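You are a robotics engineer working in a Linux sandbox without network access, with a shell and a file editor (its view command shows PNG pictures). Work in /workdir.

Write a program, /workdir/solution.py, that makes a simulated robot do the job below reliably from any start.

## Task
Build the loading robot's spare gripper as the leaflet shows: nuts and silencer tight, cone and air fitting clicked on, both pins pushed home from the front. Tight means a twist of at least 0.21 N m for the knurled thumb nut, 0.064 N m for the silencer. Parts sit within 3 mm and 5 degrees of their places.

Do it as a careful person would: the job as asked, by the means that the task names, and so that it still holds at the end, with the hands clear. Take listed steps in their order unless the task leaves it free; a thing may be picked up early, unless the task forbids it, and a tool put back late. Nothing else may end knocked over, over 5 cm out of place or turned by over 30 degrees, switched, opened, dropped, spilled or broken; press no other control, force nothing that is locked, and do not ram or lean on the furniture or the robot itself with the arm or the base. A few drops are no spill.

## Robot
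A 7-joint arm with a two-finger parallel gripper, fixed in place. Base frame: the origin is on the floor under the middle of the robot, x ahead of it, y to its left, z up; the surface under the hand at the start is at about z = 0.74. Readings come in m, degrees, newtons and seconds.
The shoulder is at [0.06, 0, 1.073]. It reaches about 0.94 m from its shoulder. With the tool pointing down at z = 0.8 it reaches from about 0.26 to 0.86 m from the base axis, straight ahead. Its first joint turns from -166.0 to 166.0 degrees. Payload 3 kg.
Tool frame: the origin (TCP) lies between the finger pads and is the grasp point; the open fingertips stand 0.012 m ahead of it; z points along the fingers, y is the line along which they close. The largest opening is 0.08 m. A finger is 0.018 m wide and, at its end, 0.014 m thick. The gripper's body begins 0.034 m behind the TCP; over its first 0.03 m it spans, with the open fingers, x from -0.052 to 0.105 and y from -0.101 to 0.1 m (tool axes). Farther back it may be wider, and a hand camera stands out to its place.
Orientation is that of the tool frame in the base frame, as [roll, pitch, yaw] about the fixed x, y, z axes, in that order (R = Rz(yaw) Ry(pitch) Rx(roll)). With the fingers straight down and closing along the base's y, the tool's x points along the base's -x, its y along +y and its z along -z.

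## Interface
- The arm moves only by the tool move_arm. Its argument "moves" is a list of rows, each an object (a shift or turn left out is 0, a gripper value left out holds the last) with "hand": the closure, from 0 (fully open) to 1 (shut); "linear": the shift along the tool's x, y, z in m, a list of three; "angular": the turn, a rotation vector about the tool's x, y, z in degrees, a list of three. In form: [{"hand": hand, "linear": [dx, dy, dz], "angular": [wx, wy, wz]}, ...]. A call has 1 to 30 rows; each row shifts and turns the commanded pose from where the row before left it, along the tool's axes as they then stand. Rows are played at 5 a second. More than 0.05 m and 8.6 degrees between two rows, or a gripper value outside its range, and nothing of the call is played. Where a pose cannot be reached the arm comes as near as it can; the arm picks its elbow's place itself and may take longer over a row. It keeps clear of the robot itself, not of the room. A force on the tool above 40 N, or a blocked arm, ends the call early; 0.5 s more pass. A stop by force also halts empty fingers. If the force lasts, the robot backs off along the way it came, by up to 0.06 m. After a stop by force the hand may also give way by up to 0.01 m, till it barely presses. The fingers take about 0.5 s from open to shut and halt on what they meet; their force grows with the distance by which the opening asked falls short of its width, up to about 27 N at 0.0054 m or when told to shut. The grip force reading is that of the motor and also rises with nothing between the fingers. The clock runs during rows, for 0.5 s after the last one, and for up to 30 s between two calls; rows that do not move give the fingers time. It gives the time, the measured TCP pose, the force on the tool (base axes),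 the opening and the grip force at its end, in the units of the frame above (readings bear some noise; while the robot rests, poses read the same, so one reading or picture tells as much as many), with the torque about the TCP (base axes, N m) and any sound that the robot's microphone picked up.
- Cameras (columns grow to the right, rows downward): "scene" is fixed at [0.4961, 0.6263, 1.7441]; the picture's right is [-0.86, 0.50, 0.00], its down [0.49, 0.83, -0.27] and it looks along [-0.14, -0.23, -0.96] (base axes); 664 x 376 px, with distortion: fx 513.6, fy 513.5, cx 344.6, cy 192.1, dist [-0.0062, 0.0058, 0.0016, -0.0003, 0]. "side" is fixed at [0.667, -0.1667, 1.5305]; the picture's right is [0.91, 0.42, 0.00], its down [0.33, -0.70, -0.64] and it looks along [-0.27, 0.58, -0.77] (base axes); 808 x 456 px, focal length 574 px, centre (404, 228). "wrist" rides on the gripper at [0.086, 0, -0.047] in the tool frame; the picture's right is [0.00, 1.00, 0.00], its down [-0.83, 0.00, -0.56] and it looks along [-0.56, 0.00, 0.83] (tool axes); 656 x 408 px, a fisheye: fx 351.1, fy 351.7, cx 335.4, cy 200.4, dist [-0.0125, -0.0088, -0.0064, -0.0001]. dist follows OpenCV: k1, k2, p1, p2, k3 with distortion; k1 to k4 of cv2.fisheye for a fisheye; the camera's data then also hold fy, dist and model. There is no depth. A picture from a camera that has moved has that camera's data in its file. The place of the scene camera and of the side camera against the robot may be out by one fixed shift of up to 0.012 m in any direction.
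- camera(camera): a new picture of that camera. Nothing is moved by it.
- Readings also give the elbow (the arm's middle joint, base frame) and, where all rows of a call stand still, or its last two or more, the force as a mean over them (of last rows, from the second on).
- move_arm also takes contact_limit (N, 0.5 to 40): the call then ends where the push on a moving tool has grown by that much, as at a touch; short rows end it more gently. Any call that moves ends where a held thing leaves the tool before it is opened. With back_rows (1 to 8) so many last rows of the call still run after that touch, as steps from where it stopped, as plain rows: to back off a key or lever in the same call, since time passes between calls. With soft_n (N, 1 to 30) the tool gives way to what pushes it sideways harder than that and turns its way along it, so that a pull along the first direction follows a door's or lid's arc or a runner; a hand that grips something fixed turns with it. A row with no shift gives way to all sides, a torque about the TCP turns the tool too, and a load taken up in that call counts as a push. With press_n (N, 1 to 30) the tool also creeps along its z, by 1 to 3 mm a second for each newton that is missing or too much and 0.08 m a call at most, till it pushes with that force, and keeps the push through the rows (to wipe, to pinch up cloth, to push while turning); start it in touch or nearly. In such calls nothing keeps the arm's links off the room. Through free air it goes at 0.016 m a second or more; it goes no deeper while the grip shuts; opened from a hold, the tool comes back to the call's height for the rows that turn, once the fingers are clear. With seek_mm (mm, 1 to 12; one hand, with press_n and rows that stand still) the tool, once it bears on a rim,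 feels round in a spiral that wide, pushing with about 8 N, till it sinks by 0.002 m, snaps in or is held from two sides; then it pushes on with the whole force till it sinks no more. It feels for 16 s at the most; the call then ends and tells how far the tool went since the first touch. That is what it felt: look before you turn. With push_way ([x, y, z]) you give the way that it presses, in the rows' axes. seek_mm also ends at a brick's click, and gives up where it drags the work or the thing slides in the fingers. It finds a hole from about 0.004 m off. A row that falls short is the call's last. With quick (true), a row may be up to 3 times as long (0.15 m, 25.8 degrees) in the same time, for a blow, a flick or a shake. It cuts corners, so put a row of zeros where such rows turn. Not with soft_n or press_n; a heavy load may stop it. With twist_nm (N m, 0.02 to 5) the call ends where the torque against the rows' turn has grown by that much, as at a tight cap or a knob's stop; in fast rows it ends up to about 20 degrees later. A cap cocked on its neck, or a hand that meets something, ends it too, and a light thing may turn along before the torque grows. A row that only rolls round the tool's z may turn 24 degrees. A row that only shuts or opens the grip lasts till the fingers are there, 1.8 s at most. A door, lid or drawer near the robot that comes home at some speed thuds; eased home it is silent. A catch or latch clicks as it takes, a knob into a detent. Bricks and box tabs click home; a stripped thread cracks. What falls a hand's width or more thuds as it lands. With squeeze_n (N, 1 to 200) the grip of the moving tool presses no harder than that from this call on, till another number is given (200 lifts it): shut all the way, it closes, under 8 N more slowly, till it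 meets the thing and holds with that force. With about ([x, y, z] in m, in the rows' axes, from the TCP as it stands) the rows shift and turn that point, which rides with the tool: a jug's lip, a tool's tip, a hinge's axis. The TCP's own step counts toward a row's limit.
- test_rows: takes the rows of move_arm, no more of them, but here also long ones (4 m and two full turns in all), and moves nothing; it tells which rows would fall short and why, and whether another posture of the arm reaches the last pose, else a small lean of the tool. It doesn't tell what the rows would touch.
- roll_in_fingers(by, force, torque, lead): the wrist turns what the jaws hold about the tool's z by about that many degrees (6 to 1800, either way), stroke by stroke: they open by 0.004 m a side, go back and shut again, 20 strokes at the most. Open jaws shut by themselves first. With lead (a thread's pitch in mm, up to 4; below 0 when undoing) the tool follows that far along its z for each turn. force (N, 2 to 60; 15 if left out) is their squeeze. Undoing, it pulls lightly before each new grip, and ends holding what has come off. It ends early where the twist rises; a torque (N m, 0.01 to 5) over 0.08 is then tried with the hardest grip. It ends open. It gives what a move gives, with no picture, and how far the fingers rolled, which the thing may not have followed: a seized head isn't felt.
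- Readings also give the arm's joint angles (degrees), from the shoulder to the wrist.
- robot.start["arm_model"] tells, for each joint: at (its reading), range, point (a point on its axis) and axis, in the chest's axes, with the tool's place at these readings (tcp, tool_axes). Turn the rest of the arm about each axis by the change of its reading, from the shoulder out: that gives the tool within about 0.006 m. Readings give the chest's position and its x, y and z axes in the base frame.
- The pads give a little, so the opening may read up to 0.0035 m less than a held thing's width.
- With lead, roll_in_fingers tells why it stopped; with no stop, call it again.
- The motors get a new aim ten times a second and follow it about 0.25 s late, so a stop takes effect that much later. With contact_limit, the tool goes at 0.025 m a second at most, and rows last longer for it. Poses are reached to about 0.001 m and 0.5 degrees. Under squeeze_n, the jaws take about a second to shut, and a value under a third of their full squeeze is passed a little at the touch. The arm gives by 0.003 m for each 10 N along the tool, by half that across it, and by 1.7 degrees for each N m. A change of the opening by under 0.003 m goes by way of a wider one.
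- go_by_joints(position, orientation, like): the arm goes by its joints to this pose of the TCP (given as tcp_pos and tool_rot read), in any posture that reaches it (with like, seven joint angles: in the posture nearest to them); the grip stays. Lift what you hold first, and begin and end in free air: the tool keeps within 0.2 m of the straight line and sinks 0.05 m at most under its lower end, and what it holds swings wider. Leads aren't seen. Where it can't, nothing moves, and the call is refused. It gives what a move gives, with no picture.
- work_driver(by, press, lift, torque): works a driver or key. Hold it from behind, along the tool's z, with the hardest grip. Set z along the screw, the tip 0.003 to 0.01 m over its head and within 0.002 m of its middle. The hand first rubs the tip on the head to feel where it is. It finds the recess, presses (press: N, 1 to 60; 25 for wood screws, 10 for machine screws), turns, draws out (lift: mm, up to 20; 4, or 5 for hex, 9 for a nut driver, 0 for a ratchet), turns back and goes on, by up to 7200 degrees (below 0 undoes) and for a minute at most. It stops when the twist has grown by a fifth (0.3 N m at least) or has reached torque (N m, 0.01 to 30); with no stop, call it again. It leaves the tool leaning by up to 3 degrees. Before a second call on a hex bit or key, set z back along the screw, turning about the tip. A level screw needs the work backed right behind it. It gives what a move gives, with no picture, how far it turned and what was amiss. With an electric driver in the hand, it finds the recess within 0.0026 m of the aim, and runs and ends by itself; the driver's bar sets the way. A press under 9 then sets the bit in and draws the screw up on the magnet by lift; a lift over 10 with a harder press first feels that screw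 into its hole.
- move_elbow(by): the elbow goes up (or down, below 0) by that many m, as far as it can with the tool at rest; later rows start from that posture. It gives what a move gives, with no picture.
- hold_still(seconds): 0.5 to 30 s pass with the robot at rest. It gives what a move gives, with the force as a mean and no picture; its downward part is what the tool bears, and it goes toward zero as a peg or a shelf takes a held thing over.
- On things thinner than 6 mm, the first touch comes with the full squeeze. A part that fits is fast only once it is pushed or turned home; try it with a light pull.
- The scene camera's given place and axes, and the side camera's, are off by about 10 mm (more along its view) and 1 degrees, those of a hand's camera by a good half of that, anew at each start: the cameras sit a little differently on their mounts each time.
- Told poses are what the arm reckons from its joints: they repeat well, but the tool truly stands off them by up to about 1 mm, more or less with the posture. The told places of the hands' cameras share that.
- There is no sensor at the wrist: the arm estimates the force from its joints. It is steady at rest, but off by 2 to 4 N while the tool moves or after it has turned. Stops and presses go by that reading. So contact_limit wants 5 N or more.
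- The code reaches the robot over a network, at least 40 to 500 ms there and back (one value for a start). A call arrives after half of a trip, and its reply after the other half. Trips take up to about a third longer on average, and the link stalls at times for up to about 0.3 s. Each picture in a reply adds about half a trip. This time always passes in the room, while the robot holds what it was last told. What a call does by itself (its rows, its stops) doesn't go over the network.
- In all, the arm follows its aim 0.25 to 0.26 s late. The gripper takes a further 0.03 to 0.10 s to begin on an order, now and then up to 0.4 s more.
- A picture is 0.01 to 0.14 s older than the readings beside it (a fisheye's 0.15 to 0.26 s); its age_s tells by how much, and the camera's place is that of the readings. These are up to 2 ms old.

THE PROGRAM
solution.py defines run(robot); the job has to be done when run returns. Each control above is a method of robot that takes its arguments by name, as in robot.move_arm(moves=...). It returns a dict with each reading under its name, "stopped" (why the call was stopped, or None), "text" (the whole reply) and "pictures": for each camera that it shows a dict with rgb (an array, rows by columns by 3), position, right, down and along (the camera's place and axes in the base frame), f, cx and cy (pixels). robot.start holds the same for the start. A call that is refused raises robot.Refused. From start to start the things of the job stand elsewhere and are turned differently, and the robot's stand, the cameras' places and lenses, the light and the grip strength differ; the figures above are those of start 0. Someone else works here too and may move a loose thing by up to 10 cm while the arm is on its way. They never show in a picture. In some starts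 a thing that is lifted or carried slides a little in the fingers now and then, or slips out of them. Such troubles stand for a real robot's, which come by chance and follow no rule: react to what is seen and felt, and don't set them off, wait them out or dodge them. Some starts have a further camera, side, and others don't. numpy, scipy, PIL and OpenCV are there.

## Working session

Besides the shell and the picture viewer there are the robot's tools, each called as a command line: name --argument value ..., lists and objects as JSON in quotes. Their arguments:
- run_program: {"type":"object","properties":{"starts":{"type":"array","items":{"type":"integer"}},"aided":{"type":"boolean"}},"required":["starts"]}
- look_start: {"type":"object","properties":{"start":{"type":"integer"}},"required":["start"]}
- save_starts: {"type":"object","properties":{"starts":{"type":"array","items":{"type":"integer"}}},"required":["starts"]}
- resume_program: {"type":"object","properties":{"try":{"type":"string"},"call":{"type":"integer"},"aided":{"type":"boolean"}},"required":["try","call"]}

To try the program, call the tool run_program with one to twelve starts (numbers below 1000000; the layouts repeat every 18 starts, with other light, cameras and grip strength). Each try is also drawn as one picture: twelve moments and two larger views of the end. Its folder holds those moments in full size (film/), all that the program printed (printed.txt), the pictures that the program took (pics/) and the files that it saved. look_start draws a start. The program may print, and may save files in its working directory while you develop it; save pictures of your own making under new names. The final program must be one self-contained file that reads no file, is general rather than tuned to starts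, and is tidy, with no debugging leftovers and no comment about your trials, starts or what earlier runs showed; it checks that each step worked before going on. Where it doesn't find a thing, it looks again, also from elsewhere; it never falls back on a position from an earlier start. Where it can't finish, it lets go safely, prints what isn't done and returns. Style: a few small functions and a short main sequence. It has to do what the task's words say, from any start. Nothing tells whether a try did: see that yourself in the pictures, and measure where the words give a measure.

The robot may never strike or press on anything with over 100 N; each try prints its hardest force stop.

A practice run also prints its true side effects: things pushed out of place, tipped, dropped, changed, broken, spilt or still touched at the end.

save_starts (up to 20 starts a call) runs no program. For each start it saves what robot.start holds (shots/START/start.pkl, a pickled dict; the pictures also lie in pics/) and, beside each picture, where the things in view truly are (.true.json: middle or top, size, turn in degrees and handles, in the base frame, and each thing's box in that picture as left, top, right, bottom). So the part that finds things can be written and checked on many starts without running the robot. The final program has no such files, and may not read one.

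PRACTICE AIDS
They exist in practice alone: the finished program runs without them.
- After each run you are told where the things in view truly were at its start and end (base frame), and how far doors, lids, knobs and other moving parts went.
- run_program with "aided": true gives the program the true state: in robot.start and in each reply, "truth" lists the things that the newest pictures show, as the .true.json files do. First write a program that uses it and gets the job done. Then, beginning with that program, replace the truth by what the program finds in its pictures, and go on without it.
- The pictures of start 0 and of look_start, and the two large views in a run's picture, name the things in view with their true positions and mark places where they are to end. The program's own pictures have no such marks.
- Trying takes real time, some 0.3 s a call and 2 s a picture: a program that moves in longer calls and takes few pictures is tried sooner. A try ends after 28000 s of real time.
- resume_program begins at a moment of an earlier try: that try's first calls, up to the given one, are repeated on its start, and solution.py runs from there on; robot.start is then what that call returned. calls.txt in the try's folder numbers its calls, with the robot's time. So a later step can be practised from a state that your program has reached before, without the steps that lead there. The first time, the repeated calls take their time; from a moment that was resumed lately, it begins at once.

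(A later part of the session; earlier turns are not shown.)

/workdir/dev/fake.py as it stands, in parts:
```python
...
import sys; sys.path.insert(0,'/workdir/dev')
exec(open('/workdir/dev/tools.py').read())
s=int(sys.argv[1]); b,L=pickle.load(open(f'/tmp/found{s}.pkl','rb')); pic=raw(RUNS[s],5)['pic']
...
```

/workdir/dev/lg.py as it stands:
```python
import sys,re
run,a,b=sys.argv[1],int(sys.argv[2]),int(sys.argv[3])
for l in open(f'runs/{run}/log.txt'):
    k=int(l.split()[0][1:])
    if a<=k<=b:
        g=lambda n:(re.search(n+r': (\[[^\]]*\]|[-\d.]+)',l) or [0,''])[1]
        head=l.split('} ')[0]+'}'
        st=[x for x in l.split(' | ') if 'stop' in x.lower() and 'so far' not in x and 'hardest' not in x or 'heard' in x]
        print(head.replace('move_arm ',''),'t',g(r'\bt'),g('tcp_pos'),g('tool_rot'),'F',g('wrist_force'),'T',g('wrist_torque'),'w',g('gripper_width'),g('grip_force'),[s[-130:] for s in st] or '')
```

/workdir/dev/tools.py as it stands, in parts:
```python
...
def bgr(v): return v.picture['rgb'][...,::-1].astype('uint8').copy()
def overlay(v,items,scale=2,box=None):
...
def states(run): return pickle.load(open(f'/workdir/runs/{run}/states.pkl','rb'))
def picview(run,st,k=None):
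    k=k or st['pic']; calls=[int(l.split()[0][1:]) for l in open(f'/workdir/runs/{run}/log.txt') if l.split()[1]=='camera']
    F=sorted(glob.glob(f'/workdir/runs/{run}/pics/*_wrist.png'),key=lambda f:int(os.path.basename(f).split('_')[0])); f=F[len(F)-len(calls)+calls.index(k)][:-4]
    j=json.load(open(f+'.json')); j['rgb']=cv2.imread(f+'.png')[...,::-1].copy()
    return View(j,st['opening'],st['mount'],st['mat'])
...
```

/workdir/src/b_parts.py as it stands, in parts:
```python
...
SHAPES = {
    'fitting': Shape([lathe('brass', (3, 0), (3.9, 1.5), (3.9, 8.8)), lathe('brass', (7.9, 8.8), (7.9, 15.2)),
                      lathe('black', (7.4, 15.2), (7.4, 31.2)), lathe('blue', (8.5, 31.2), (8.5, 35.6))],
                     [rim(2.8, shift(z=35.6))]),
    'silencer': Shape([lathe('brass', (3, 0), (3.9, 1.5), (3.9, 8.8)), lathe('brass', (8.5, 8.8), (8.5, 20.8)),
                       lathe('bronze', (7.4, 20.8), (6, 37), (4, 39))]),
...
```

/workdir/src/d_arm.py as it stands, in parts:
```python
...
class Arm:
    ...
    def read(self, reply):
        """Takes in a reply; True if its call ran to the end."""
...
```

run_program --starts '[108,109,111,113,114,117,119,120,121,123,124,125]'

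```text
start 108: the simulator could not run this start; take another

start 109: the program ran to its end; ended at 1592 s after 996 calls; force stops 0; side effects: none; picture: runs/015_start109/film.png
truly, at the start (base frame, m): seal collar middle [0.714, 0.063, 0.744], turned 9.0 degrees; cylinder barrel middle [0.612, -0.156, 0.769], turned -158.0 degrees; piston middle [0.775, -0.081, 0.796], turned -87.0 degrees; return spring middle [0.369, -0.255, 0.756], turned 178.0 degrees; gripper head middle [0.384, -0.151, 0.758], turned -129.0 degrees; rod bush middle [0.662, -0.202, 0.759], turned -90.0 degrees; gripper jaw middle [0.488, -0.512, 0.782], turned -12.0 degrees; lock pin middle [0.269, -0.353, 0.756], turned -135.0 degrees; jaw pad middle [0.518, -0.462, 0.757], turned 150.0 degrees; gripper jaw middle [0.149, -0.387, 0.782], turned -80.0 degrees; lock pin middle [0.227, -0.395, 0.756], turned -135.0 degrees; jaw pad middle [0.426, -0.62, 0.757], turned 175.0 degrees; drive cone middle [0.722, -0.148, 0.754], turned -144.0 degrees; knurled thumb nut middle [0.546, -0.08, 0.75], turned -112.0 degrees; knurled thumb nut middle [0.619, -0.033, 0.75], turned -127.0 degrees; air fitting middle [0.332, -0.573, 0.765], turned -135.0 degrees
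truly, at the end (base frame, m): seal collar middle [0.492, -0.308, 0.776], turned -12.0 degrees; cylinder barrel middle [0.492, -0.308, 0.809], turned -162.0 degrees; piston middle [0.492, -0.308, 0.844], turned -112.0 degrees; return spring middle [0.491, -0.307, 0.818], turned 163.0 degrees; gripper head middle [0.492, -0.307, 0.857], turned -135.0 degrees; rod bush middle [0.492, -0.307, 0.86], turned -22.0 degrees; gripper jaw middle [0.514, -0.285, 0.895], turned 45.0 degrees; lock pin middle [0.461, -0.321, 0.864], turned -133.0 degrees; jaw pad middle [0.471, -0.33, 0.925], turned -135.0 degrees; gripper jaw middle [0.47, -0.33, 0.895], turned 45.0 degrees; lock pin middle [0.505, -0.277, 0.864], turned -136.0 degrees; jaw pad middle [0.514, -0.285, 0.925], turned -135.0 degrees; drive cone middle [0.492, -0.308, 0.9], turned -179.0 degrees; knurled thumb nut middle [0.435, -0.364, 0.863], turned -57.0 degrees; knurled thumb nut middle [0.548, -0.251, 0.863], turned -77.0 degrees; air fitting middle [0.496, -0.227, 0.781], turned -72.0 degrees
The gripper is built.

start 111: the program ran to its end; ended at 1503 s after 810 calls; force stops 4, the hardest at 40 N; side effects: none; picture: runs/015_start111/film.png
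truly, at the start (base frame, m): seal collar middle [-0.007, 0.56, 0.744], turned -60.0 degrees; cylinder barrel middle [0.288, 0.585, 0.769], turned 31.0 degrees; piston middle [0.432, 0.477, 0.796], turned 124.0 degrees; return spring middle [0.371, 0.508, 0.756], turned -125.0 degrees; gripper head middle [0.318, 0.239, 0.758], turned -45.0 degrees; rod bush middle [0.168, 0.441, 0.759], turned 31.0 degrees; gripper jaw middle [0.476, 0.206, 0.782], turned 53.0 degrees; lock pin middle [0.424, 0.128, 0.756], turned -45.0 degrees; jaw pad middle [0.742, 0.339, 0.757], turned -69.0 degrees; gripper jaw middle [0.572, 0.126, 0.782], turned 17.0 degrees; lock pin middle [0.466, 0.085, 0.756], turned -45.0 degrees; jaw pad middle [0.573, 0.346, 0.757], turned 59.0 degrees; drive cone middle [0.135, 0.494, 0.754], turned -19.0 degrees; knurled thumb nut middle [0.094, 0.433, 0.75], turned -34.0 degrees; knurled thumb nut middle [0.048, 0.511, 0.75], turned -92.0 degrees; air fitting middle [0.646, 0.21, 0.762], turned -137.0 degrees
truly, at the end (base frame, m): seal collar middle [0.379, 0.35, 0.776], turned -82.0 degrees; cylinder barrel middle [0.379, 0.35, 0.809], turned 31.0 degrees; piston middle [0.378, 0.35, 0.844], turned 122.0 degrees; return spring middle [0.379, 0.349, 0.818], turned -139.0 degrees; gripper head middle [0.379, 0.35, 0.857], turned -45.0 degrees; rod bush middle [0.378, 0.35, 0.86], turned 57.0 degrees; gripper jaw middle [0.401, 0.328, 0.895], turned -45.0 degrees; lock pin middle [0.349, 0.363, 0.864], turned -45.0 degrees; jaw pad middle [0.358, 0.372, 0.925], turned -45.0 degrees; gripper jaw middle [0.357, 0.372, 0.895], turned 135.0 degrees; lock pin middle [0.392, 0.319, 0.864], turned -44.0 degrees; jaw pad middle [0.401, 0.328,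 0.925], turned 135.0 degrees; drive cone middle [0.378, 0.35, 0.9], turned -68.0 degrees; knurled thumb nut middle [0.435, 0.293, 0.863], turned -40.0 degrees; knurled thumb nut middle [0.322, 0.407, 0.863], turned -38.0 degrees; air fitting middle [0.298, 0.354, 0.781], turned -117.0 degrees
Trying again: the fingers did not close on the bush.
The gripper is built.

start 113: the program ran to its end; ended at 1291 s after 779 calls; force stops 0; side effects: none; picture: runs/015_start113/film.png
truly, at the start (base frame, m): seal collar middle [0.096, 0.732, 0.744], turned -133.0 degrees; cylinder barrel middle [0.34, 0.738, 0.769], turned -57.0 degrees; piston middle [0.266, 0.659, 0.796], turned -114.0 degrees; return spring middle [0.174, 0.505, 0.756], turned -71.0 degrees; gripper head middle [0.337, 0.391, 0.758], turned 130.0 degrees; rod bush middle [0.234, 0.509, 0.759], turned 161.0 degrees; gripper jaw middle [0.627, 0.506, 0.782], turned 106.0 degrees; lock pin middle [0.494, 0.269, 0.756], turned -45.0 degrees; jaw pad middle [0.548, 0.54, 0.757], turned -6.0 degrees; gripper jaw middle [0.605, 0.568, 0.782], turned 14.0 degrees; lock pin middle [0.537, 0.227, 0.756], turned -45.0 degrees; jaw pad middle [0.422, 0.644, 0.757], turned 65.0 degrees; drive cone middle [0.305, 0.622, 0.754], turned -51.0 degrees; knurled thumb nut middle [0.144, 0.549, 0.75], turned -9.0 degrees; knurled thumb nut middle [0.125, 0.611, 0.75], turned -57.0 degrees; air fitting middle [0.714, 0.332, 0.765], turned -45.0 degrees
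truly, at the end (base frame, m): seal collar middle [0.449, 0.491, 0.776], turned -155.0 degrees; cylinder barrel middle [0.449, 0.491, 0.809], turned -24.0 degrees; piston middle [0.449, 0.492, 0.844], turned -137.0 degrees; return spring middle [0.448, 0.493, 0.818], turned -80.0 degrees; gripper head middle [0.45, 0.492, 0.857], turned 135.0 degrees; rod bush middle [0.45, 0.492, 0.86], turned -178.0 degrees; gripper jaw middle [0.428, 0.514, 0.895], turned 135.0 degrees; lock pin middle [0.463, 0.461, 0.864], turned -44.0 degrees; jaw pad middle [0.472, 0.47, 0.925], turned -45.0 degrees; gripper jaw middle [0.472, 0.47, 0.895], turned 135.0 degrees; lock pin middle [0.419, 0.505, 0.864], turned -47.0 degrees; jaw pad middle [0.428, 0.514, 0.925], turned -45.0 degrees; drive cone middle [0.449, 0.492, 0.9], turned -88.0 degrees; knurled thumb nut middle [0.392, 0.548, 0.863], turned 48.0 degrees; knurled thumb nut middle [0.505, 0.435, 0.863], turned 10.0 degrees; air fitting middle [0.368, 0.496, 0.781], turned 15.0 degrees
The gripper is built.

start 114: the simulator could not run this start; take another

start 117: the program ran to its end; ended at 1313 s after 818 calls; force stops 3, the hardest at 40 N; side effects: none; picture: runs/015_start117/film.png
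truly, at the start (base frame, m): seal collar middle [0.148, 0.703, 0.744], turned -72.0 degrees; cylinder barrel middle [0.126, 0.432, 0.769], turned 13.0 degrees; piston middle [0.418, 0.571, 0.796], turned -21.0 degrees; return spring middle [0.354, 0.603, 0.756], turned -147.0 degrees; gripper head middle [0.292, 0.289, 0.758], turned -38.0 degrees; rod bush middle [0.27, 0.544, 0.759], turned 157.0 degrees; gripper jaw middle [0.713, 0.353, 0.782], turned -170.0 degrees; lock pin middle [0.424, 0.199, 0.756], turned -45.0 degrees; jaw pad middle [0.235, 0.507, 0.757], turned -111.0 degrees; gripper jaw middle [0.394, 0.125, 0.782], turned 25.0 degrees; lock pin middle [0.466, 0.156, 0.756], turned -45.0 degrees; jaw pad middle [0.617, 0.135, 0.757], turned 5.0 degrees; drive cone middle [0.252, 0.608, 0.754], turned -24.0 degrees; knurled thumb nut middle [0.045, 0.473, 0.75], turned -39.0 degrees; knurled thumb nut middle [0.179, 0.543, 0.75], turned -57.0 degrees; air fitting middle [0.666, 0.297, 0.748], turned 135.0 degrees
truly, at the end (base frame, m): seal collar middle [0.378, 0.421, 0.776], turned -83.0 degrees; cylinder barrel middle [0.378, 0.421, 0.809], turned 2.0 degrees; piston middle [0.378, 0.421, 0.844], turned -25.0 degrees; return spring middle [0.378, 0.421, 0.818], turned 156.0 degrees; gripper head middle [0.378, 0.42, 0.857], turned -45.0 degrees; rod bush middle [0.378, 0.421, 0.86], turned -152.0 degrees; gripper jaw middle [0.4, 0.398, 0.895], turned 135.0 degrees; lock pin middle [0.347, 0.434, 0.864], turned -46.0 degrees; jaw pad middle [0.401, 0.398, 0.925], turned -45.0 degrees; gripper jaw middle [0.357, 0.443, 0.895], turned 135.0 degrees; lock pin middle [0.391, 0.389, 0.864], turned -44.0 degrees; jaw pad middle [0.357, 0.443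, 0.925], turned 135.0 degrees; drive cone middle [0.378, 0.421, 0.9], turned -18.0 degrees; knurled thumb nut middle [0.322, 0.477, 0.863], turned -9.0 degrees; knurled thumb nut middle [0.435, 0.364, 0.863], turned -40.0 degrees; air fitting middle [0.298, 0.425, 0.781], turned 46.0 degrees
Trying again: the fitting slipped out of the fingers.
The gripper is built.

start 119: the program ran to its end; ended at 1277 s after 763 calls; force stops 2, the hardest at 40 N; side effects: none; picture: runs/015_start119/film.png
truly, at the start (base frame, m): seal collar middle [0.36, 0.428, 0.744], turned -112.0 degrees; cylinder barrel middle [0.593, -0.028, 0.769], turned -6.0 degrees; piston middle [0.689, 0.124, 0.796], turned 111.0 degrees; return spring middle [0.641, 0.055, 0.756], turned 164.0 degrees; gripper head middle [0.362, 0.141, 0.758], turned -64.0 degrees; rod bush middle [0.567, 0.254, 0.759], turned 7.0 degrees; gripper jaw middle [0.669, -0.014, 0.782], turned -99.0 degrees; lock pin middle [0.39, -0.159, 0.756], turned -90.0 degrees; jaw pad middle [0.733, -0.145, 0.757], turned 46.0 degrees; gripper jaw middle [0.495, -0.297, 0.782], turned 83.0 degrees; lock pin middle [0.39, -0.219, 0.756], turned -90.0 degrees; jaw pad middle [0.507, -0.349, 0.757], turned -17.0 degrees; drive cone middle [0.598, 0.398, 0.754], turned 131.0 degrees; knurled thumb nut middle [0.426, 0.301, 0.75], turned 99.0 degrees; knurled thumb nut middle [0.439, 0.369, 0.75], turned -99.0 degrees; air fitting middle [0.59, -0.27, 0.765], turned -90.0 degrees
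truly, at the end (base frame, m): seal collar middle [0.515, 0.029, 0.776], turned -135.0 degrees; cylinder barrel middle [0.515, 0.03, 0.809], turned 65.0 degrees; piston middle [0.515, 0.031, 0.844], turned 98.0 degrees; return spring middle [0.515, 0.031, 0.818], turned 146.0 degrees; gripper head middle [0.514, 0.03, 0.857], turned -90.0 degrees; rod bush middle [0.515, 0.03, 0.86], turned 59.0 degrees; gripper jaw middle [0.515, 0.061, 0.895], turned -90.0 degrees; lock pin middle [0.502, -0.001, 0.864], turned -89.0 degrees; jaw pad middle [0.515, -0.001, 0.925], turned 90.0 degrees; gripper jaw middle [0.515, -0.001, 0.895], turned -90.0 degrees; lock pin middle [0.502, 0.061, 0.864], turned -91.0 degrees; jaw pad middle [0.515, 0.061, 0.925], turned 90.0 degrees; drive cone middle [0.515, 0.031, 0.9], turned 99.0 degrees; knurled thumb nut middle [0.515, -0.05, 0.863], turned 159.0 degrees; knurled thumb nut middle [0.515, 0.11, 0.863], turned -52.0 degrees; air fitting middle [0.461, 0.09, 0.781], turned -90.0 degrees
The gripper is built.

start 120: the program ran to its end; ended at 1375 s after 806 calls; force stops 2, the hardest at 40 N; side effects: none; picture: runs/015_start120/film.png
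truly, at the start (base frame, m): seal collar middle [0.108, 0.526, 0.744], turned 27.0 degrees; cylinder barrel middle [0.233, 0.616, 0.769], turned 160.0 degrees; piston middle [0.195, 0.807, 0.796], turned 125.0 degrees; return spring middle [0.2, 0.538, 0.756], turned 156.0 degrees; gripper head middle [0.221, 0.385, 0.758], turned -36.0 degrees; rod bush middle [0.275, 0.564, 0.759], turned -178.0 degrees; gripper jaw middle [0.636, 0.394, 0.782], turned 143.0 degrees; lock pin middle [0.374, 0.196, 0.756], turned 140.0 degrees; jaw pad middle [0.311, 0.272, 0.757], turned 67.0 degrees; gripper jaw middle [0.459, 0.451, 0.756], turned 44.0 degrees; lock pin middle [0.431, 0.191, 0.756], turned -45.0 degrees; jaw pad middle [0.49, 0.28, 0.757], turned 1.0 degrees; drive cone middle [0.139, 0.711, 0.754], turned 60.0 degrees; knurled thumb nut middle [0.143, 0.58, 0.75], turned -43.0 degrees; knurled thumb nut middle [0.032, 0.558, 0.75], turned -12.0 degrees; air fitting middle [0.608, 0.297, 0.765], turned -45.0 degrees
truly, at the end (base frame, m): seal collar middle [0.343, 0.456, 0.776], turned 87.0 degrees; cylinder barrel middle [0.342, 0.457, 0.809], turned 172.0 degrees; piston middle [0.343, 0.456, 0.844], turned 151.0 degrees; return spring middle [0.344, 0.457, 0.818], turned -123.0 degrees; gripper head middle [0.343, 0.456, 0.857], turned -45.0 degrees; rod bush middle [0.343, 0.456, 0.86], turned 162.0 degrees; gripper jaw middle [0.321, 0.478, 0.895], turned 135.0 degrees; lock pin middle [0.312, 0.469, 0.864], turned -47.0 degrees; jaw pad middle [0.365, 0.434, 0.925], turned 135.0 degrees; gripper jaw middle [0.365, 0.434, 0.895], turned 135.0 degrees; lock pin middle [0.356, 0.425, 0.864], turned -43.0 degrees; jaw pad middle [0.321, 0.478,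 0.925], turned -45.0 degrees; drive cone middle [0.343, 0.456, 0.9], turned 73.0 degrees; knurled thumb nut middle [0.399, 0.4, 0.863], turned 5.0 degrees; knurled thumb nut middle [0.286, 0.513, 0.863], turned 28.0 degrees; air fitting middle [0.262, 0.46, 0.781], turned -76.0 degrees
The gripper is built.

start 121: the program ran to its end; ended at 3027 s after 1499 calls; force stops 0; side effects: none; picture: runs/015_start121/film.png
truly, at the start (base frame, m): seal collar middle [0.408, 0.551, 0.744], turned 96.0 degrees; cylinder barrel middle [0.213, 0.503, 0.769], turned -69.0 degrees; piston middle [0.132, 0.74, 0.796], turned 136.0 degrees; return spring middle [0.08, 0.489, 0.756], turned -162.0 degrees; gripper head middle [0.286, 0.339, 0.758], turned -47.0 degrees; rod bush middle [0.146, 0.58, 0.759], turned 63.0 degrees; gripper jaw middle [0.383, 0.134, 0.782], turned -145.0 degrees; lock pin middle [0.424, 0.198, 0.756], turned -45.0 degrees; jaw pad middle [0.692, 0.377, 0.757], turned -62.0 degrees; gripper jaw middle [0.52, 0.239, 0.782], turned 108.0 degrees; lock pin middle [0.466, 0.156, 0.756], turned -45.0 degrees; jaw pad middle [0.62, 0.178, 0.757], turned 57.0 degrees; drive cone middle [0.161, 0.655, 0.754], turned -43.0 degrees; knurled thumb nut middle [0.154, 0.434, 0.75], turned -50.0 degrees; knurled thumb nut middle [0.05, 0.59, 0.75], turned -60.0 degrees; air fitting middle [0.643, 0.262, 0.765], turned -45.0 degrees
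truly, at the end (base frame, m): seal collar middle [0.378, 0.421, 0.776], turned 92.0 degrees; cylinder barrel middle [0.379, 0.421, 0.809], turned -83.0 degrees; piston middle [0.378, 0.421, 0.844], turned 103.0 degrees; return spring middle [0.378, 0.421, 0.818], turned 124.0 degrees; gripper head middle [0.379, 0.421, 0.857], turned -45.0 degrees; rod bush middle [0.348, 0.445, 0.894], turned 77.0 degrees; gripper jaw middle [0.383, 0.134, 0.782], turned -145.0 degrees; lock pin middle [0.424, 0.198, 0.756], turned -45.0 degrees; jaw pad middle [0.692, 0.377, 0.757], turned -62.0 degrees; gripper jaw middle [0.52, 0.239, 0.782], turned 108.0 degrees; lock pin middle [0.466, 0.156, 0.756], turned -45.0 degrees; jaw pad middle [0.62, 0.178, 0.757], turned 57.0 degrees; drive cone middle [0.161, 0.655, 0.754], turned -43.0 degrees; knurled thumb nut middle [0.322, 0.477, 0.863], turned -15.0 degrees; knurled thumb nut middle [0.435, 0.364, 0.863], turned -23.0 degrees; air fitting middle [0.298, 0.425, 0.781], turned 11.0 degrees
Trying again: the silencer slipped out of the fingers.
Trying again: the bush slipped out of the fingers.
Trying again: the bush is not to be found.
Trying again: the bush is not to be found.
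Trying again: the bush is not to be found.
Trying again: the bush is not to be found.
Trying again: the bush is not to be found.
Trying again: the bush is not to be found.
Trying again: the bush is not to be found.
Trying again: the bush is not to be found.
Trying again: the bush is not to be found.
Stopped: the bush is not in its place. Not fitted: bush, cone, jaw, jaw, pin, pin, pad, pad.

start 123: the program ran to its end; ended at 1779 s after 903 calls; force stops 2, the hardest at 40 N; side effects: none; picture: runs/015_start123/film.png
truly, at the start (base frame, m): seal collar middle [0.013, 0.541, 0.744], turned 179.0 degrees; cylinder barrel middle [0.241, 0.599, 0.769], turned -98.0 degrees; piston middle [0.183, 0.527, 0.796], turned -41.0 degrees; return spring middle [0.13, 0.482, 0.756], turned 53.0 degrees; gripper head middle [0.26, 0.291, 0.758], turned 114.0 degrees; rod bush middle [0.176, 0.432, 0.759], turned -29.0 degrees; gripper jaw middle [0.444, 0.547, 0.782], turned -36.0 degrees; lock pin middle [0.398, 0.205, 0.751], turned -120.0 degrees; jaw pad middle [0.617, 0.393, 0.757], turned 5.0 degrees; gripper jaw middle [0.541, 0.451, 0.782], turned -37.0 degrees; lock pin middle [0.466, 0.156, 0.756], turned -45.0 degrees; jaw pad middle [0.769, 0.323, 0.757], turned 5.0 degrees; drive cone middle [0.142, 0.56, 0.754], turned -58.0 degrees; knurled thumb nut middle [0.11, 0.527, 0.75], turned -45.0 degrees; knurled thumb nut middle [0.073, 0.603, 0.75], turned 123.0 degrees; air fitting middle [0.623, 0.287, 0.762], turned -51.0 degrees
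truly, at the end (base frame, m): seal collar middle [0.378, 0.421, 0.776], turned 170.0 degrees; cylinder barrel middle [0.378, 0.421, 0.809], turned -109.0 degrees; piston middle [0.378, 0.421, 0.844], turned -67.0 degrees; return spring middle [0.379, 0.422, 0.818], turned 8.0 degrees; gripper head middle [0.379, 0.421, 0.857], turned 135.0 degrees; rod bush middle [0.379, 0.421, 0.86], turned 30.0 degrees; gripper jaw middle [0.401, 0.399, 0.895], turned -45.0 degrees; lock pin middle [0.348, 0.433, 0.864], turned -45.0 degrees; jaw pad middle [0.357, 0.443, 0.925], turned -45.0 degrees; gripper jaw middle [0.357, 0.443, 0.895], turned -45.0 degrees; lock pin middle [0.391, 0.39, 0.864], turned -43.0 degrees; jaw pad middle [0.401, 0.399, 0.925], turned -45.0 degrees; drive cone middle [0.378, 0.421, 0.9], turned -101.0 degrees; knurled thumb nut middle [0.322, 0.477, 0.863], turned 28.0 degrees; knurled thumb nut middle [0.435, 0.364, 0.863], turned 7.0 degrees; air fitting middle [0.298, 0.425, 0.781], turned 4.0 degrees
Trying again: the thread of the nut does not catch.
The gripper is built.

start 124: the program ran to its end; ended at 1775 s after 876 calls; force stops 1, the hardest at 40 N; side effects: none; picture: runs/015_start124/film.png
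truly, at the start (base frame, m): seal collar middle [0.503, 0.357, 0.744], turned -173.0 degrees; cylinder barrel middle [0.804, 0.01, 0.769], turned -126.0 degrees; piston middle [0.762, 0.142, 0.796], turned 10.0 degrees; return spring middle [0.696, 0.368, 0.756], turned -29.0 degrees; gripper head middle [0.507, 0.003, 0.758], turned 109.0 degrees; rod bush middle [0.785, 0.232, 0.759], turned -178.0 degrees; gripper jaw middle [0.726, 0.081, 0.782], turned -27.0 degrees; lock pin middle [0.54, -0.259, 0.756], turned -90.0 degrees; jaw pad middle [0.81, -0.18, 0.757], turned -89.0 degrees; gripper jaw middle [0.633, -0.323, 0.782], turned 177.0 degrees; lock pin middle [0.54, -0.319, 0.756], turned -90.0 degrees; jaw pad middle [0.799, -0.102, 0.757], turned 134.0 degrees; drive cone middle [0.688, 0.189, 0.754], turned -119.0 degrees; knurled thumb nut middle [0.638, 0.117, 0.75], turned -101.0 degrees; knurled thumb nut middle [0.533, 0.273, 0.75], turned -84.0 degrees; air fitting middle [0.74, -0.37, 0.765], turned -90.0 degrees
truly, at the end (base frame, m): seal collar middle [0.665, -0.07, 0.776], turned 169.0 degrees; cylinder barrel middle [0.665, -0.07, 0.809], turned -84.0 degrees; piston middle [0.665, -0.07, 0.844], turned -16.0 degrees; return spring middle [0.666, -0.069, 0.818], turned -81.0 degrees; gripper head middle [0.665, -0.071, 0.857], turned 90.0 degrees; rod bush middle [0.665, -0.07, 0.86], turned -138.0 degrees; gripper jaw middle [0.665, -0.101, 0.895], turned -90.0 degrees; lock pin middle [0.653, -0.04, 0.864], turned -92.0 degrees; jaw pad middle [0.666, -0.039, 0.925], turned -90.0 degrees; gripper jaw middle [0.666, -0.04, 0.895], turned -90.0 degrees; lock pin middle [0.653, -0.102, 0.864], turned -89.0 degrees; jaw pad middle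 [0.833, -0.193, 0.757], turned 83.0 degrees; drive cone middle [0.665, -0.07, 0.9], turned -169.0 degrees; knurled thumb nut middle [0.665, -0.15, 0.863], turned 24.0 degrees; knurled thumb nut middle [0.665, 0.01, 0.863], turned -24.0 degrees; air fitting middle [0.611, -0.01, 0.781], turned -36.0 degrees
Trying again: the head slipped out of the fingers.
Trying again: the pad slipped out of the fingers.
Trying again: the fingers cannot get at the pad.
Trying again: the fingers cannot get at the pad.
Trying again: the fingers cannot get at the pad.
Trying again: the fingers cannot get at the pad.
Trying again: the fingers cannot get at the pad.
Trying again: the fingers cannot get at the pad.
Trying again: the fingers cannot get at the pad.
Trying again: the fingers cannot get at the pad.
Trying again: the fingers cannot get at the pad.
Stopped: the pad is not in its place. Not fitted: pad.

start 125: the program ran to its end; ended at 767 s after 319 calls; force stops 0; side effects: none; picture: runs/015_start125/film.png
truly, at the start (base frame, m): seal collar middle [0.407, 0.582, 0.744], turned -69.0 degrees; cylinder barrel middle [0.242, 0.493, 0.769], turned 110.0 degrees; piston middle [0.205, 0.432, 0.796], turned 121.0 degrees; return spring middle [0.556, 0.222, 0.756], turned 129.0 degrees; gripper head middle [0.319, 0.273, 0.758], turned -43.0 degrees; rod bush middle [0.355, 0.664, 0.759], turned 9.0 degrees; gripper jaw middle [0.562, 0.055, 0.782], turned 120.0 degrees; lock pin middle [0.459, 0.163, 0.756], turned -45.0 degrees; jaw pad middle [0.698, 0.308, 0.757], turned -69.0 degrees; gripper jaw middle [0.445, 0.491, 0.782], turned -12.0 degrees; lock pin middle [0.502, 0.121, 0.756], turned -45.0 degrees; jaw pad middle [0.251, 0.269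, 0.757], turned 48.0 degrees; drive cone middle [0.237, 0.64, 0.754], turned 129.0 degrees; knurled thumb nut middle [0.13, 0.421, 0.75], turned -30.0 degrees; knurled thumb nut middle [0.112, 0.557, 0.75], turned -44.0 degrees; air fitting middle [0.679, 0.226, 0.765], turned -45.0 degrees
truly, at the end (base frame, m): seal collar middle [0.414, 0.385, 0.776], turned -45.0 degrees; cylinder barrel middle [0.344, 0.323, 0.791], turned 118.0 degrees; piston middle [0.3, 0.263, 0.76], turned -42.0 degrees; return spring middle [0.556, 0.222, 0.756], turned 129.0 degrees; gripper head middle [0.319, 0.273, 0.758], turned -43.0 degrees; rod bush middle [0.355, 0.664, 0.759], turned 9.0 degrees; gripper jaw middle [0.562, 0.055, 0.782], turned 120.0 degrees; lock pin middle [0.459, 0.163, 0.756], turned -45.0 degrees; jaw pad middle [0.698, 0.308, 0.757], turned -69.0 degrees; gripper jaw middle [0.445, 0.491, 0.782], turned -12.0 degrees; lock pin middle [0.502, 0.121, 0.756], turned -45.0 degrees; jaw pad middle [0.251, 0.269, 0.757], turned 48.0 degrees; drive cone middle [0.245, 0.652, 0.754], turned 126.0 degrees; knurled thumb nut middle [0.13, 0.421, 0.75], turned -30.0 degrees; knurled thumb nut middle [0.112, 0.557, 0.75], turned -44.0 degrees; air fitting middle [0.333, 0.39, 0.781], turned -55.0 degrees
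Trying again: the piston slipped out of the fingers.
Trying again: the piston slipped out of the fingers.
Trying again: the fingers cannot get at the piston.
Trying again: the fingers cannot get at the piston.
Trying again: the fingers cannot get at the piston.
Trying again: the fingers cannot get at the piston.
Trying again: the fingers cannot get at the piston.
Trying again: the fingers cannot get at the piston.
Trying again: the fingers cannot get at the piston.
Trying again: the fingers cannot get at the piston.
Stopped: the piston is not in its place. Not fitted: piston, spring, head, nut, nut, bush, cone, jaw, jaw, pin, pin, pad, pad.
```

```bash
cd /workdir; grep -n "" runs/015_start125/trace.txt | sed -n '/PISTON/,$p' | head -50 | cut -c1-250
```

```text
41:#219 390s PISTON cpu 41
42:#221 394s   look True [0.79, 0.78] moved [-0.  -0.5 -0.   0.   0.  -0.3] 
43:#222 394s   plan piston[-180, -115, 24] 0.71 c0.9 lean 0/0 roll -22/-20 w11.8 at [ 0. -0. 99.]
44:#228 404s   grasp w 11.7 off [-0.  -0.5  0.7  0.   0.   0.2] F [-0.1  1.4  1.3] g 22.2
45:#230 408s     ! ['stopped in row 10: the held thing left the tool; the commanded pose is now the measured one']
46:#231 409s >> Trying again: the piston slipped out of the fingers.
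47:#233 412s   inspect None [(0.2, 0.06), (53.2, 0.16), (39.3, 0.14)] 
48:#239 422s   stock [] missing {'piston': 1}
49:#257 457s   straighten [54, 10, 25, 120, -4, 73, 3] > [95, -12, 3, 130, 1, 62, 0]
50:#259 459s   stock ['piston[-341, 48, -19]z-0.1 0.74'] missing {}
51:#261 468s   look True [0.54, 0.31] moved [ 0.5  1.6 -1.   1.  -0.3 -0.1] 
52:#262 468s   plan piston[-342, 47, -19]z-0.1 0.74 c35.3 lean 37/60 roll 19/-55 w11.8 at [11.2 -6.  68.4]
53:#268 479s   grasp w 11.2 off [ 0.3 -0.1 -0.2  0.2  0.5  0.1] F [-0.5  0.6 -0.6] g 21.9
54:#271 486s   regard [ 0.  0.  0.  0. -0.  0.] 0.11 0.2 
55:#274 496s   push True [58.1, -2.3] at [-2.3  0.5 -2.3] F [-0.2 -1.1  2.6] J [58, 58, -21, 69, 19, 118, -2]
56:#275 497s     ! ['stopped in row 4: the held thing left the tool; the commanded pose is now the measured one']
57:#277 500s >> Trying again: the piston slipped out of the fingers.
58:#279 503s   inspect None [(1.4, 0.18), (12.6, 0.25), (27.7, 0.22)] 
59:#281 507s   straighten [70, -2, -23, 146, 22, 19, -43] > [55, -12, 2, 131, 0, 61, 0]
60:#287 517s   stock ['piston[7, -163, -19]z-0.1 0.55'] missing {}
61:#289 522s   look True [0.48, 0.46] moved [-0.5 -0.8 -0.9 -0.5  0.3  0.1] 
62:#289 522s   plan piston[8, -162, -19]z-0.1 0.55 None
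63:#289 522s   plan piston[8, -162, -19]z-0.1 0.55 None
64:#289 522s   plan piston[8, -162, -19]z-0.1 0.55 None
65:#289 522s   plan piston[8, -162, -19]z-0.1 0.55 None
66:#289 522s   plan piston[8, -162, -19]z-0.1 0.55 None
67:#289 522s   plan piston[8, -162, -19]z-0.1 0.55 None
68:#289 522s   plan piston[8, -162, -19]z-0.1 0.55 None
69:#289 522s   plan piston[8, -162, -19]z-0.1 0.55 None
70:#289 522s   plan piston[8, -162, -19]z-0.1 0.55 None
71:#289 522s   plan piston[8, -162, -19]z-0.1 0.55 None
72:#289 522s   plan piston[8, -162, -19]z-0.1 0.55 None
73:#289 522s   plan piston[8, -162, -19]z-0.1 0.55 None
74:#289 522s   plan piston[8, -162, -19]z-0.1 0.55 None
75:#289 522s   plan piston[8, -162, -19]z-0.1 0.55 None
76:#289 522s   plan piston[8, -162, -19]z-0.1 0.55 None
77:#289 522s   plan piston[8, -162, -19]z-0.1 0.55 None
78:#289 522s   plan piston[8, -162, -19]z-0.1 0.55 None
79:#289 522s   plan piston[8, -162, -19]z-0.1 0.55 None
80:#289 522s   plan piston[8, -162, -19]z-0.1 0.55 None
81:#289 522s   plan piston[8, -162, -19]z-0.1 0.55 None
82:#289 522s   plan piston[8, -162, -19]z-0.1 0.55 None
83:#289 522s   plan piston[8, -162, -19]z-0.1 0.55 None
84:#289 522s   plan piston[8, -162, -19]z-0.1 0.55 None
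85:#289 522s   plan piston[8, -162, -19]z-0.1 0.55 None
86:#289 522s   plan piston[8, -162, -19]z-0.1 0.55 None
87:#289 522s >> Trying again: the fingers cannot get at the piston.
88:#291 549s   inspect None [(0.2, 0.01), (24.2, 0.14), (20.2, 0.13)] 
89:#293 553s   look True [0.46, 0.5] moved [ 0.9  1.7  0.1  0.8 -0.5 -0.1] 
90:#293 553s   plan piston[7, -162, -19]z-0.1 0.55 None
```

View /workdir/runs/015_start125/film.png

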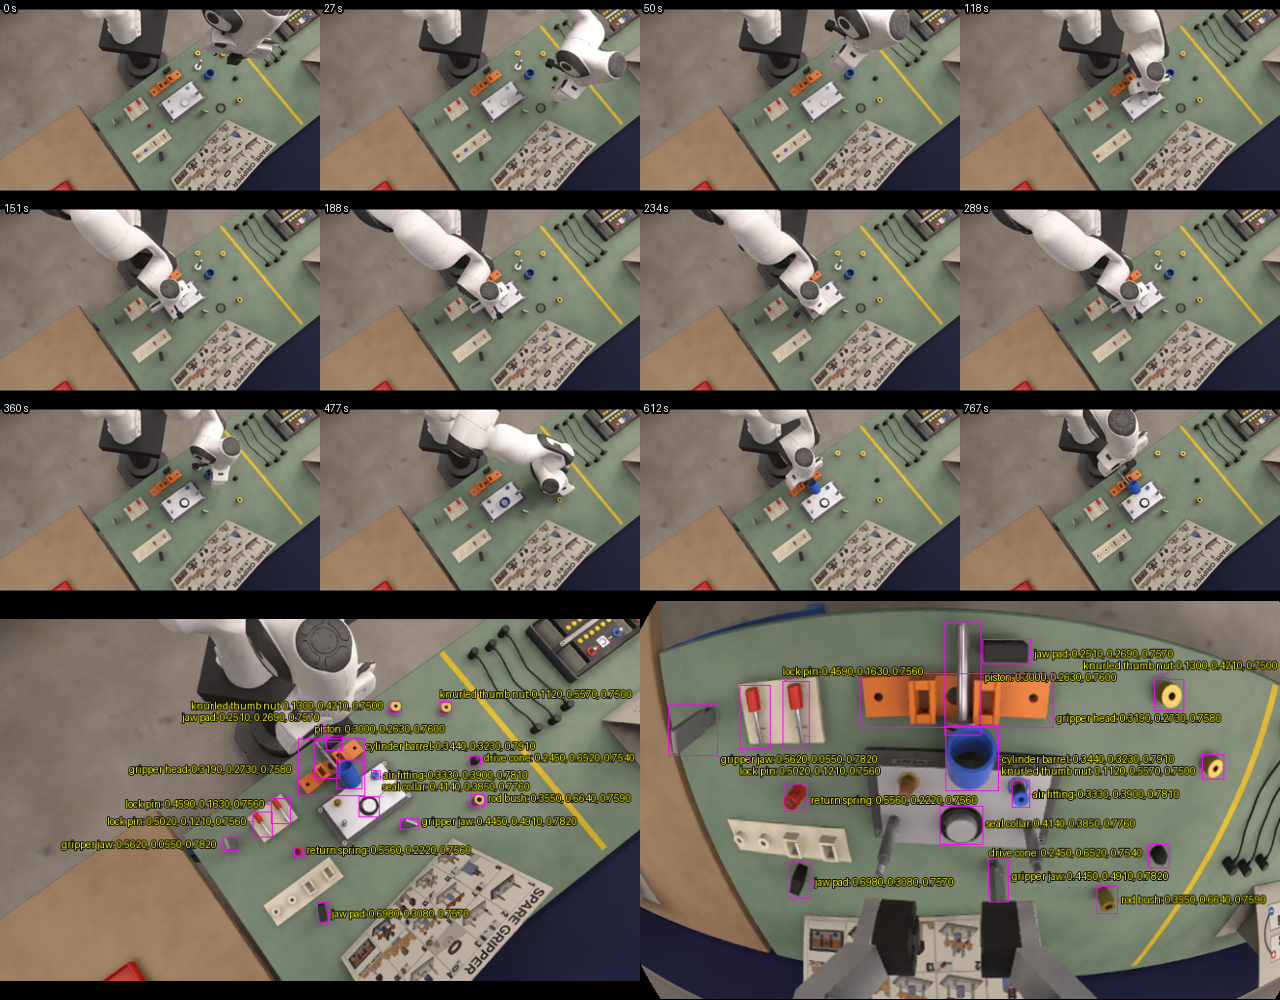

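```bash
cd /workdir; cat dev/mont.py; cat > /tmp/v1.py <<'P'
exec(open('/workdir/dev/tools.py').read())
run=sys.argv[1]; S=states(run); ims=[]
for a in sys.argv[2:]:
    k=int(a); key=[q for q in S if q[0]==k]
    st=S[key[0]] if key else S[max(q for q in S if q[0]<=k)]
    v=picview(run,st,k); items=[]
    if key and key[0][1]=='look': items=[(SHAPES[st['before'][0]],st['after'])]
    if key and key[0][1]=='regard': items=[(SHAPES[st['load'][0]],st['pose']@st['load'][1])]
    im=overlay(v,items,scale=1) if items else bgr(v); cv2.putText(im,a,(10,30),0,1,(255,255,255),2); ims.append(im)
while len(ims)%2: ims.append(ims[0]*0)
cv2.imwrite('/tmp/a.png',np.vstack([np.hstack(ims[i:i+2]) for i in range(0,len(ims),2)]))
P
OMP_NUM_THREADS=1 python3 /tmp/v1.py 015_start125 233 261 271 279; python3 dev/lg.py 015_start125 228 232 | cut -c1-250;  python3 dev/lg.py 015_start125 266 277 | cut -c1-250
```

```text
import sys, cv2, numpy as np
def mont(files, out, cols=2, w=None, scale=None):
    ims=[cv2.imread(f) if isinstance(f,str) else f for f in files]
    if w: ims=[cv2.resize(i,(w,int(i.shape[0]*w/i.shape[1])),interpolation=cv2.INTER_AREA if w<i.shape[1] else cv2.INTER_CUBIC) for i in ims]
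    if scale: ims=[cv2.resize(i,None,fx=scale,fy=scale,interpolation=cv2.INTER_CUBIC) for i in ims]
    H=max(i.shape[0] for i in ims); W=max(i.shape[1] for i in ims)
    rows=(len(ims)+cols-1)//cols
    o=np.zeros((rows*H,cols*W,3),np.uint8)
    for k,i in enumerate(ims):
        o[k//cols*H:k//cols*H+i.shape[0],k%cols*W:k%cols*W+i.shape[1]]=i
    cv2.imwrite(out,o)
if __name__=='__main__':
    mont(sys.argv[3:],sys.argv[1],int(sys.argv[2]))
#228 n=2 {} t 403.7 [0.2053, 0.4321, 0.8383] [180.0, 0.0, -85.5] F [0.0, 1.6, 1.5] T [-0.02, 0.13, 0.01] w 0.0117 22.2 
#229 n=3 {} t 405.2 [0.2052, 0.4316, 0.8583] [180.0, 0.0, -85.5] F [1.6, 1.9, 1.4] T [-0.08, 0.22, -0.11] w 0.0112 21.6 
#230 n=12 {} t 408.0 [0.3526, 0.3998, 0.9856] [-180.0, -0.1, -100.8] F [5.0, 0.3, 0.0] T [-0.11, 0.49, -0.06] w 0.0 17.5 ['stopped in row 10: the held thing left the tool; the commanded pose is now the measured one\n']
#231 n=1 {'squeeze_n': 200} t 409.3 [0.3495, 0.4011, 0.986] [179.9, 0.1, -100.5] F [1.4, 2.7, 1.4] T [-0.15, 0.29, -0.15] w 0.0101 0.0 
#232 n=8 {} t 411.7 [0.402, 0.3738, 0.9574] [180.0, 20.0, -135.1] F [0.8, -0.9, -0.2] T [0.06, 0.22, -0.01] w 0.0101 0.1 
#266 n=8 {'contact_limit': 8} t 476.6 [0.2169, 0.6518, 0.7638] [179.7, 37.1, -39.5] F [-0.1, 1.3, -0.2] T [-0.08, -0.01, 0.14] w 0.0211 0.0 
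#267 n=1 {'squeeze_n': 200} t 477.9 [0.2166, 0.6517, 0.7636] [-179.9, 36.8, -39.3] F [-0.4, 0.6, -0.5] T [-0.01, 0.11, -0.04] w 0.0112 21.8 
#268 n=2 {} t 479.1 [0.2167, 0.6517, 0.7636] [-179.9, 36.8, -39.3] F [-0.5, 0.6, -0.7] T [0.0, 0.08, -0.05] w 0.0112 21.9 
#269 n=3 {} t 480.6 [0.2169, 0.6519, 0.7838] [-179.9, 36.8, -39.2] F [0.9, -0.8, 0.1] T [-0.05, 0.01, -0.07] w 0.0113 21.7 
#270 n=21 {} t 485.6 [0.4248, 0.3939, 0.9276] [179.5, -60.3, -142.5] F [-1.1, 2.4, -2.8] T [-0.03, -0.09, 0.69] w 0.0113 22.2 
#271 camera n=0 {'camera': 'wrist'} t    F  T  w   
#272 n=3 {} t 487.7 [0.4237, 0.3927, 0.9151] [-179.7, -60.5, -143.7] F [-0.7, 0.9, -2.8] T [0.16, -0.12, 0.7] w 0.0113 21.8 
#273 n=30 {'contact_limit': 6} t 494.5 [0.4231, 0.3918, 0.856] [-179.6, -60.7, -143.7] F [-0.3, 1.3, 0.2] T [-0.13, 0.16, 0.01] w 0.0113 22.4 
#274 n=2 {'contact_limit': 6} t 495.8 [0.4229, 0.3918, 0.8547] [-179.6, -60.7, -143.7] F [-0.2, -1.1, 2.6] T [-0.24, 0.01, 0.15] w 0.0113 22.1 
#275 n=7 {'press_n': 13, 'push_way': [-0.8721, 0.0034, 0.4894]} t 497.3 [0.4235, 0.3917, 0.8497] [-179.7, -60.5, -143.7] F [0.2, -2.5, -0.2] T [-0.06, 0.08, -0.14] w 0.0 17.4 ['stopped in row 4: the held thing left the tool; the commanded pose is now
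#276 n=2 {} t 498.5 [0.4235, 0.3918, 0.8499] [-179.6, -60.5, -143.7] F [0.6, -2.4, 0.4] T [-0.02, 0.01, -0.17] w 0.0 17.1 
#277 n=1 {'squeeze_n': 200} t 499.7 [0.4236, 0.3914, 0.8502] [-179.2, -60.6, -144.1] F [0.4, -3.6, 2.0] T [-0.14, -0.09, -0.11] w 0.007 0.0 
```

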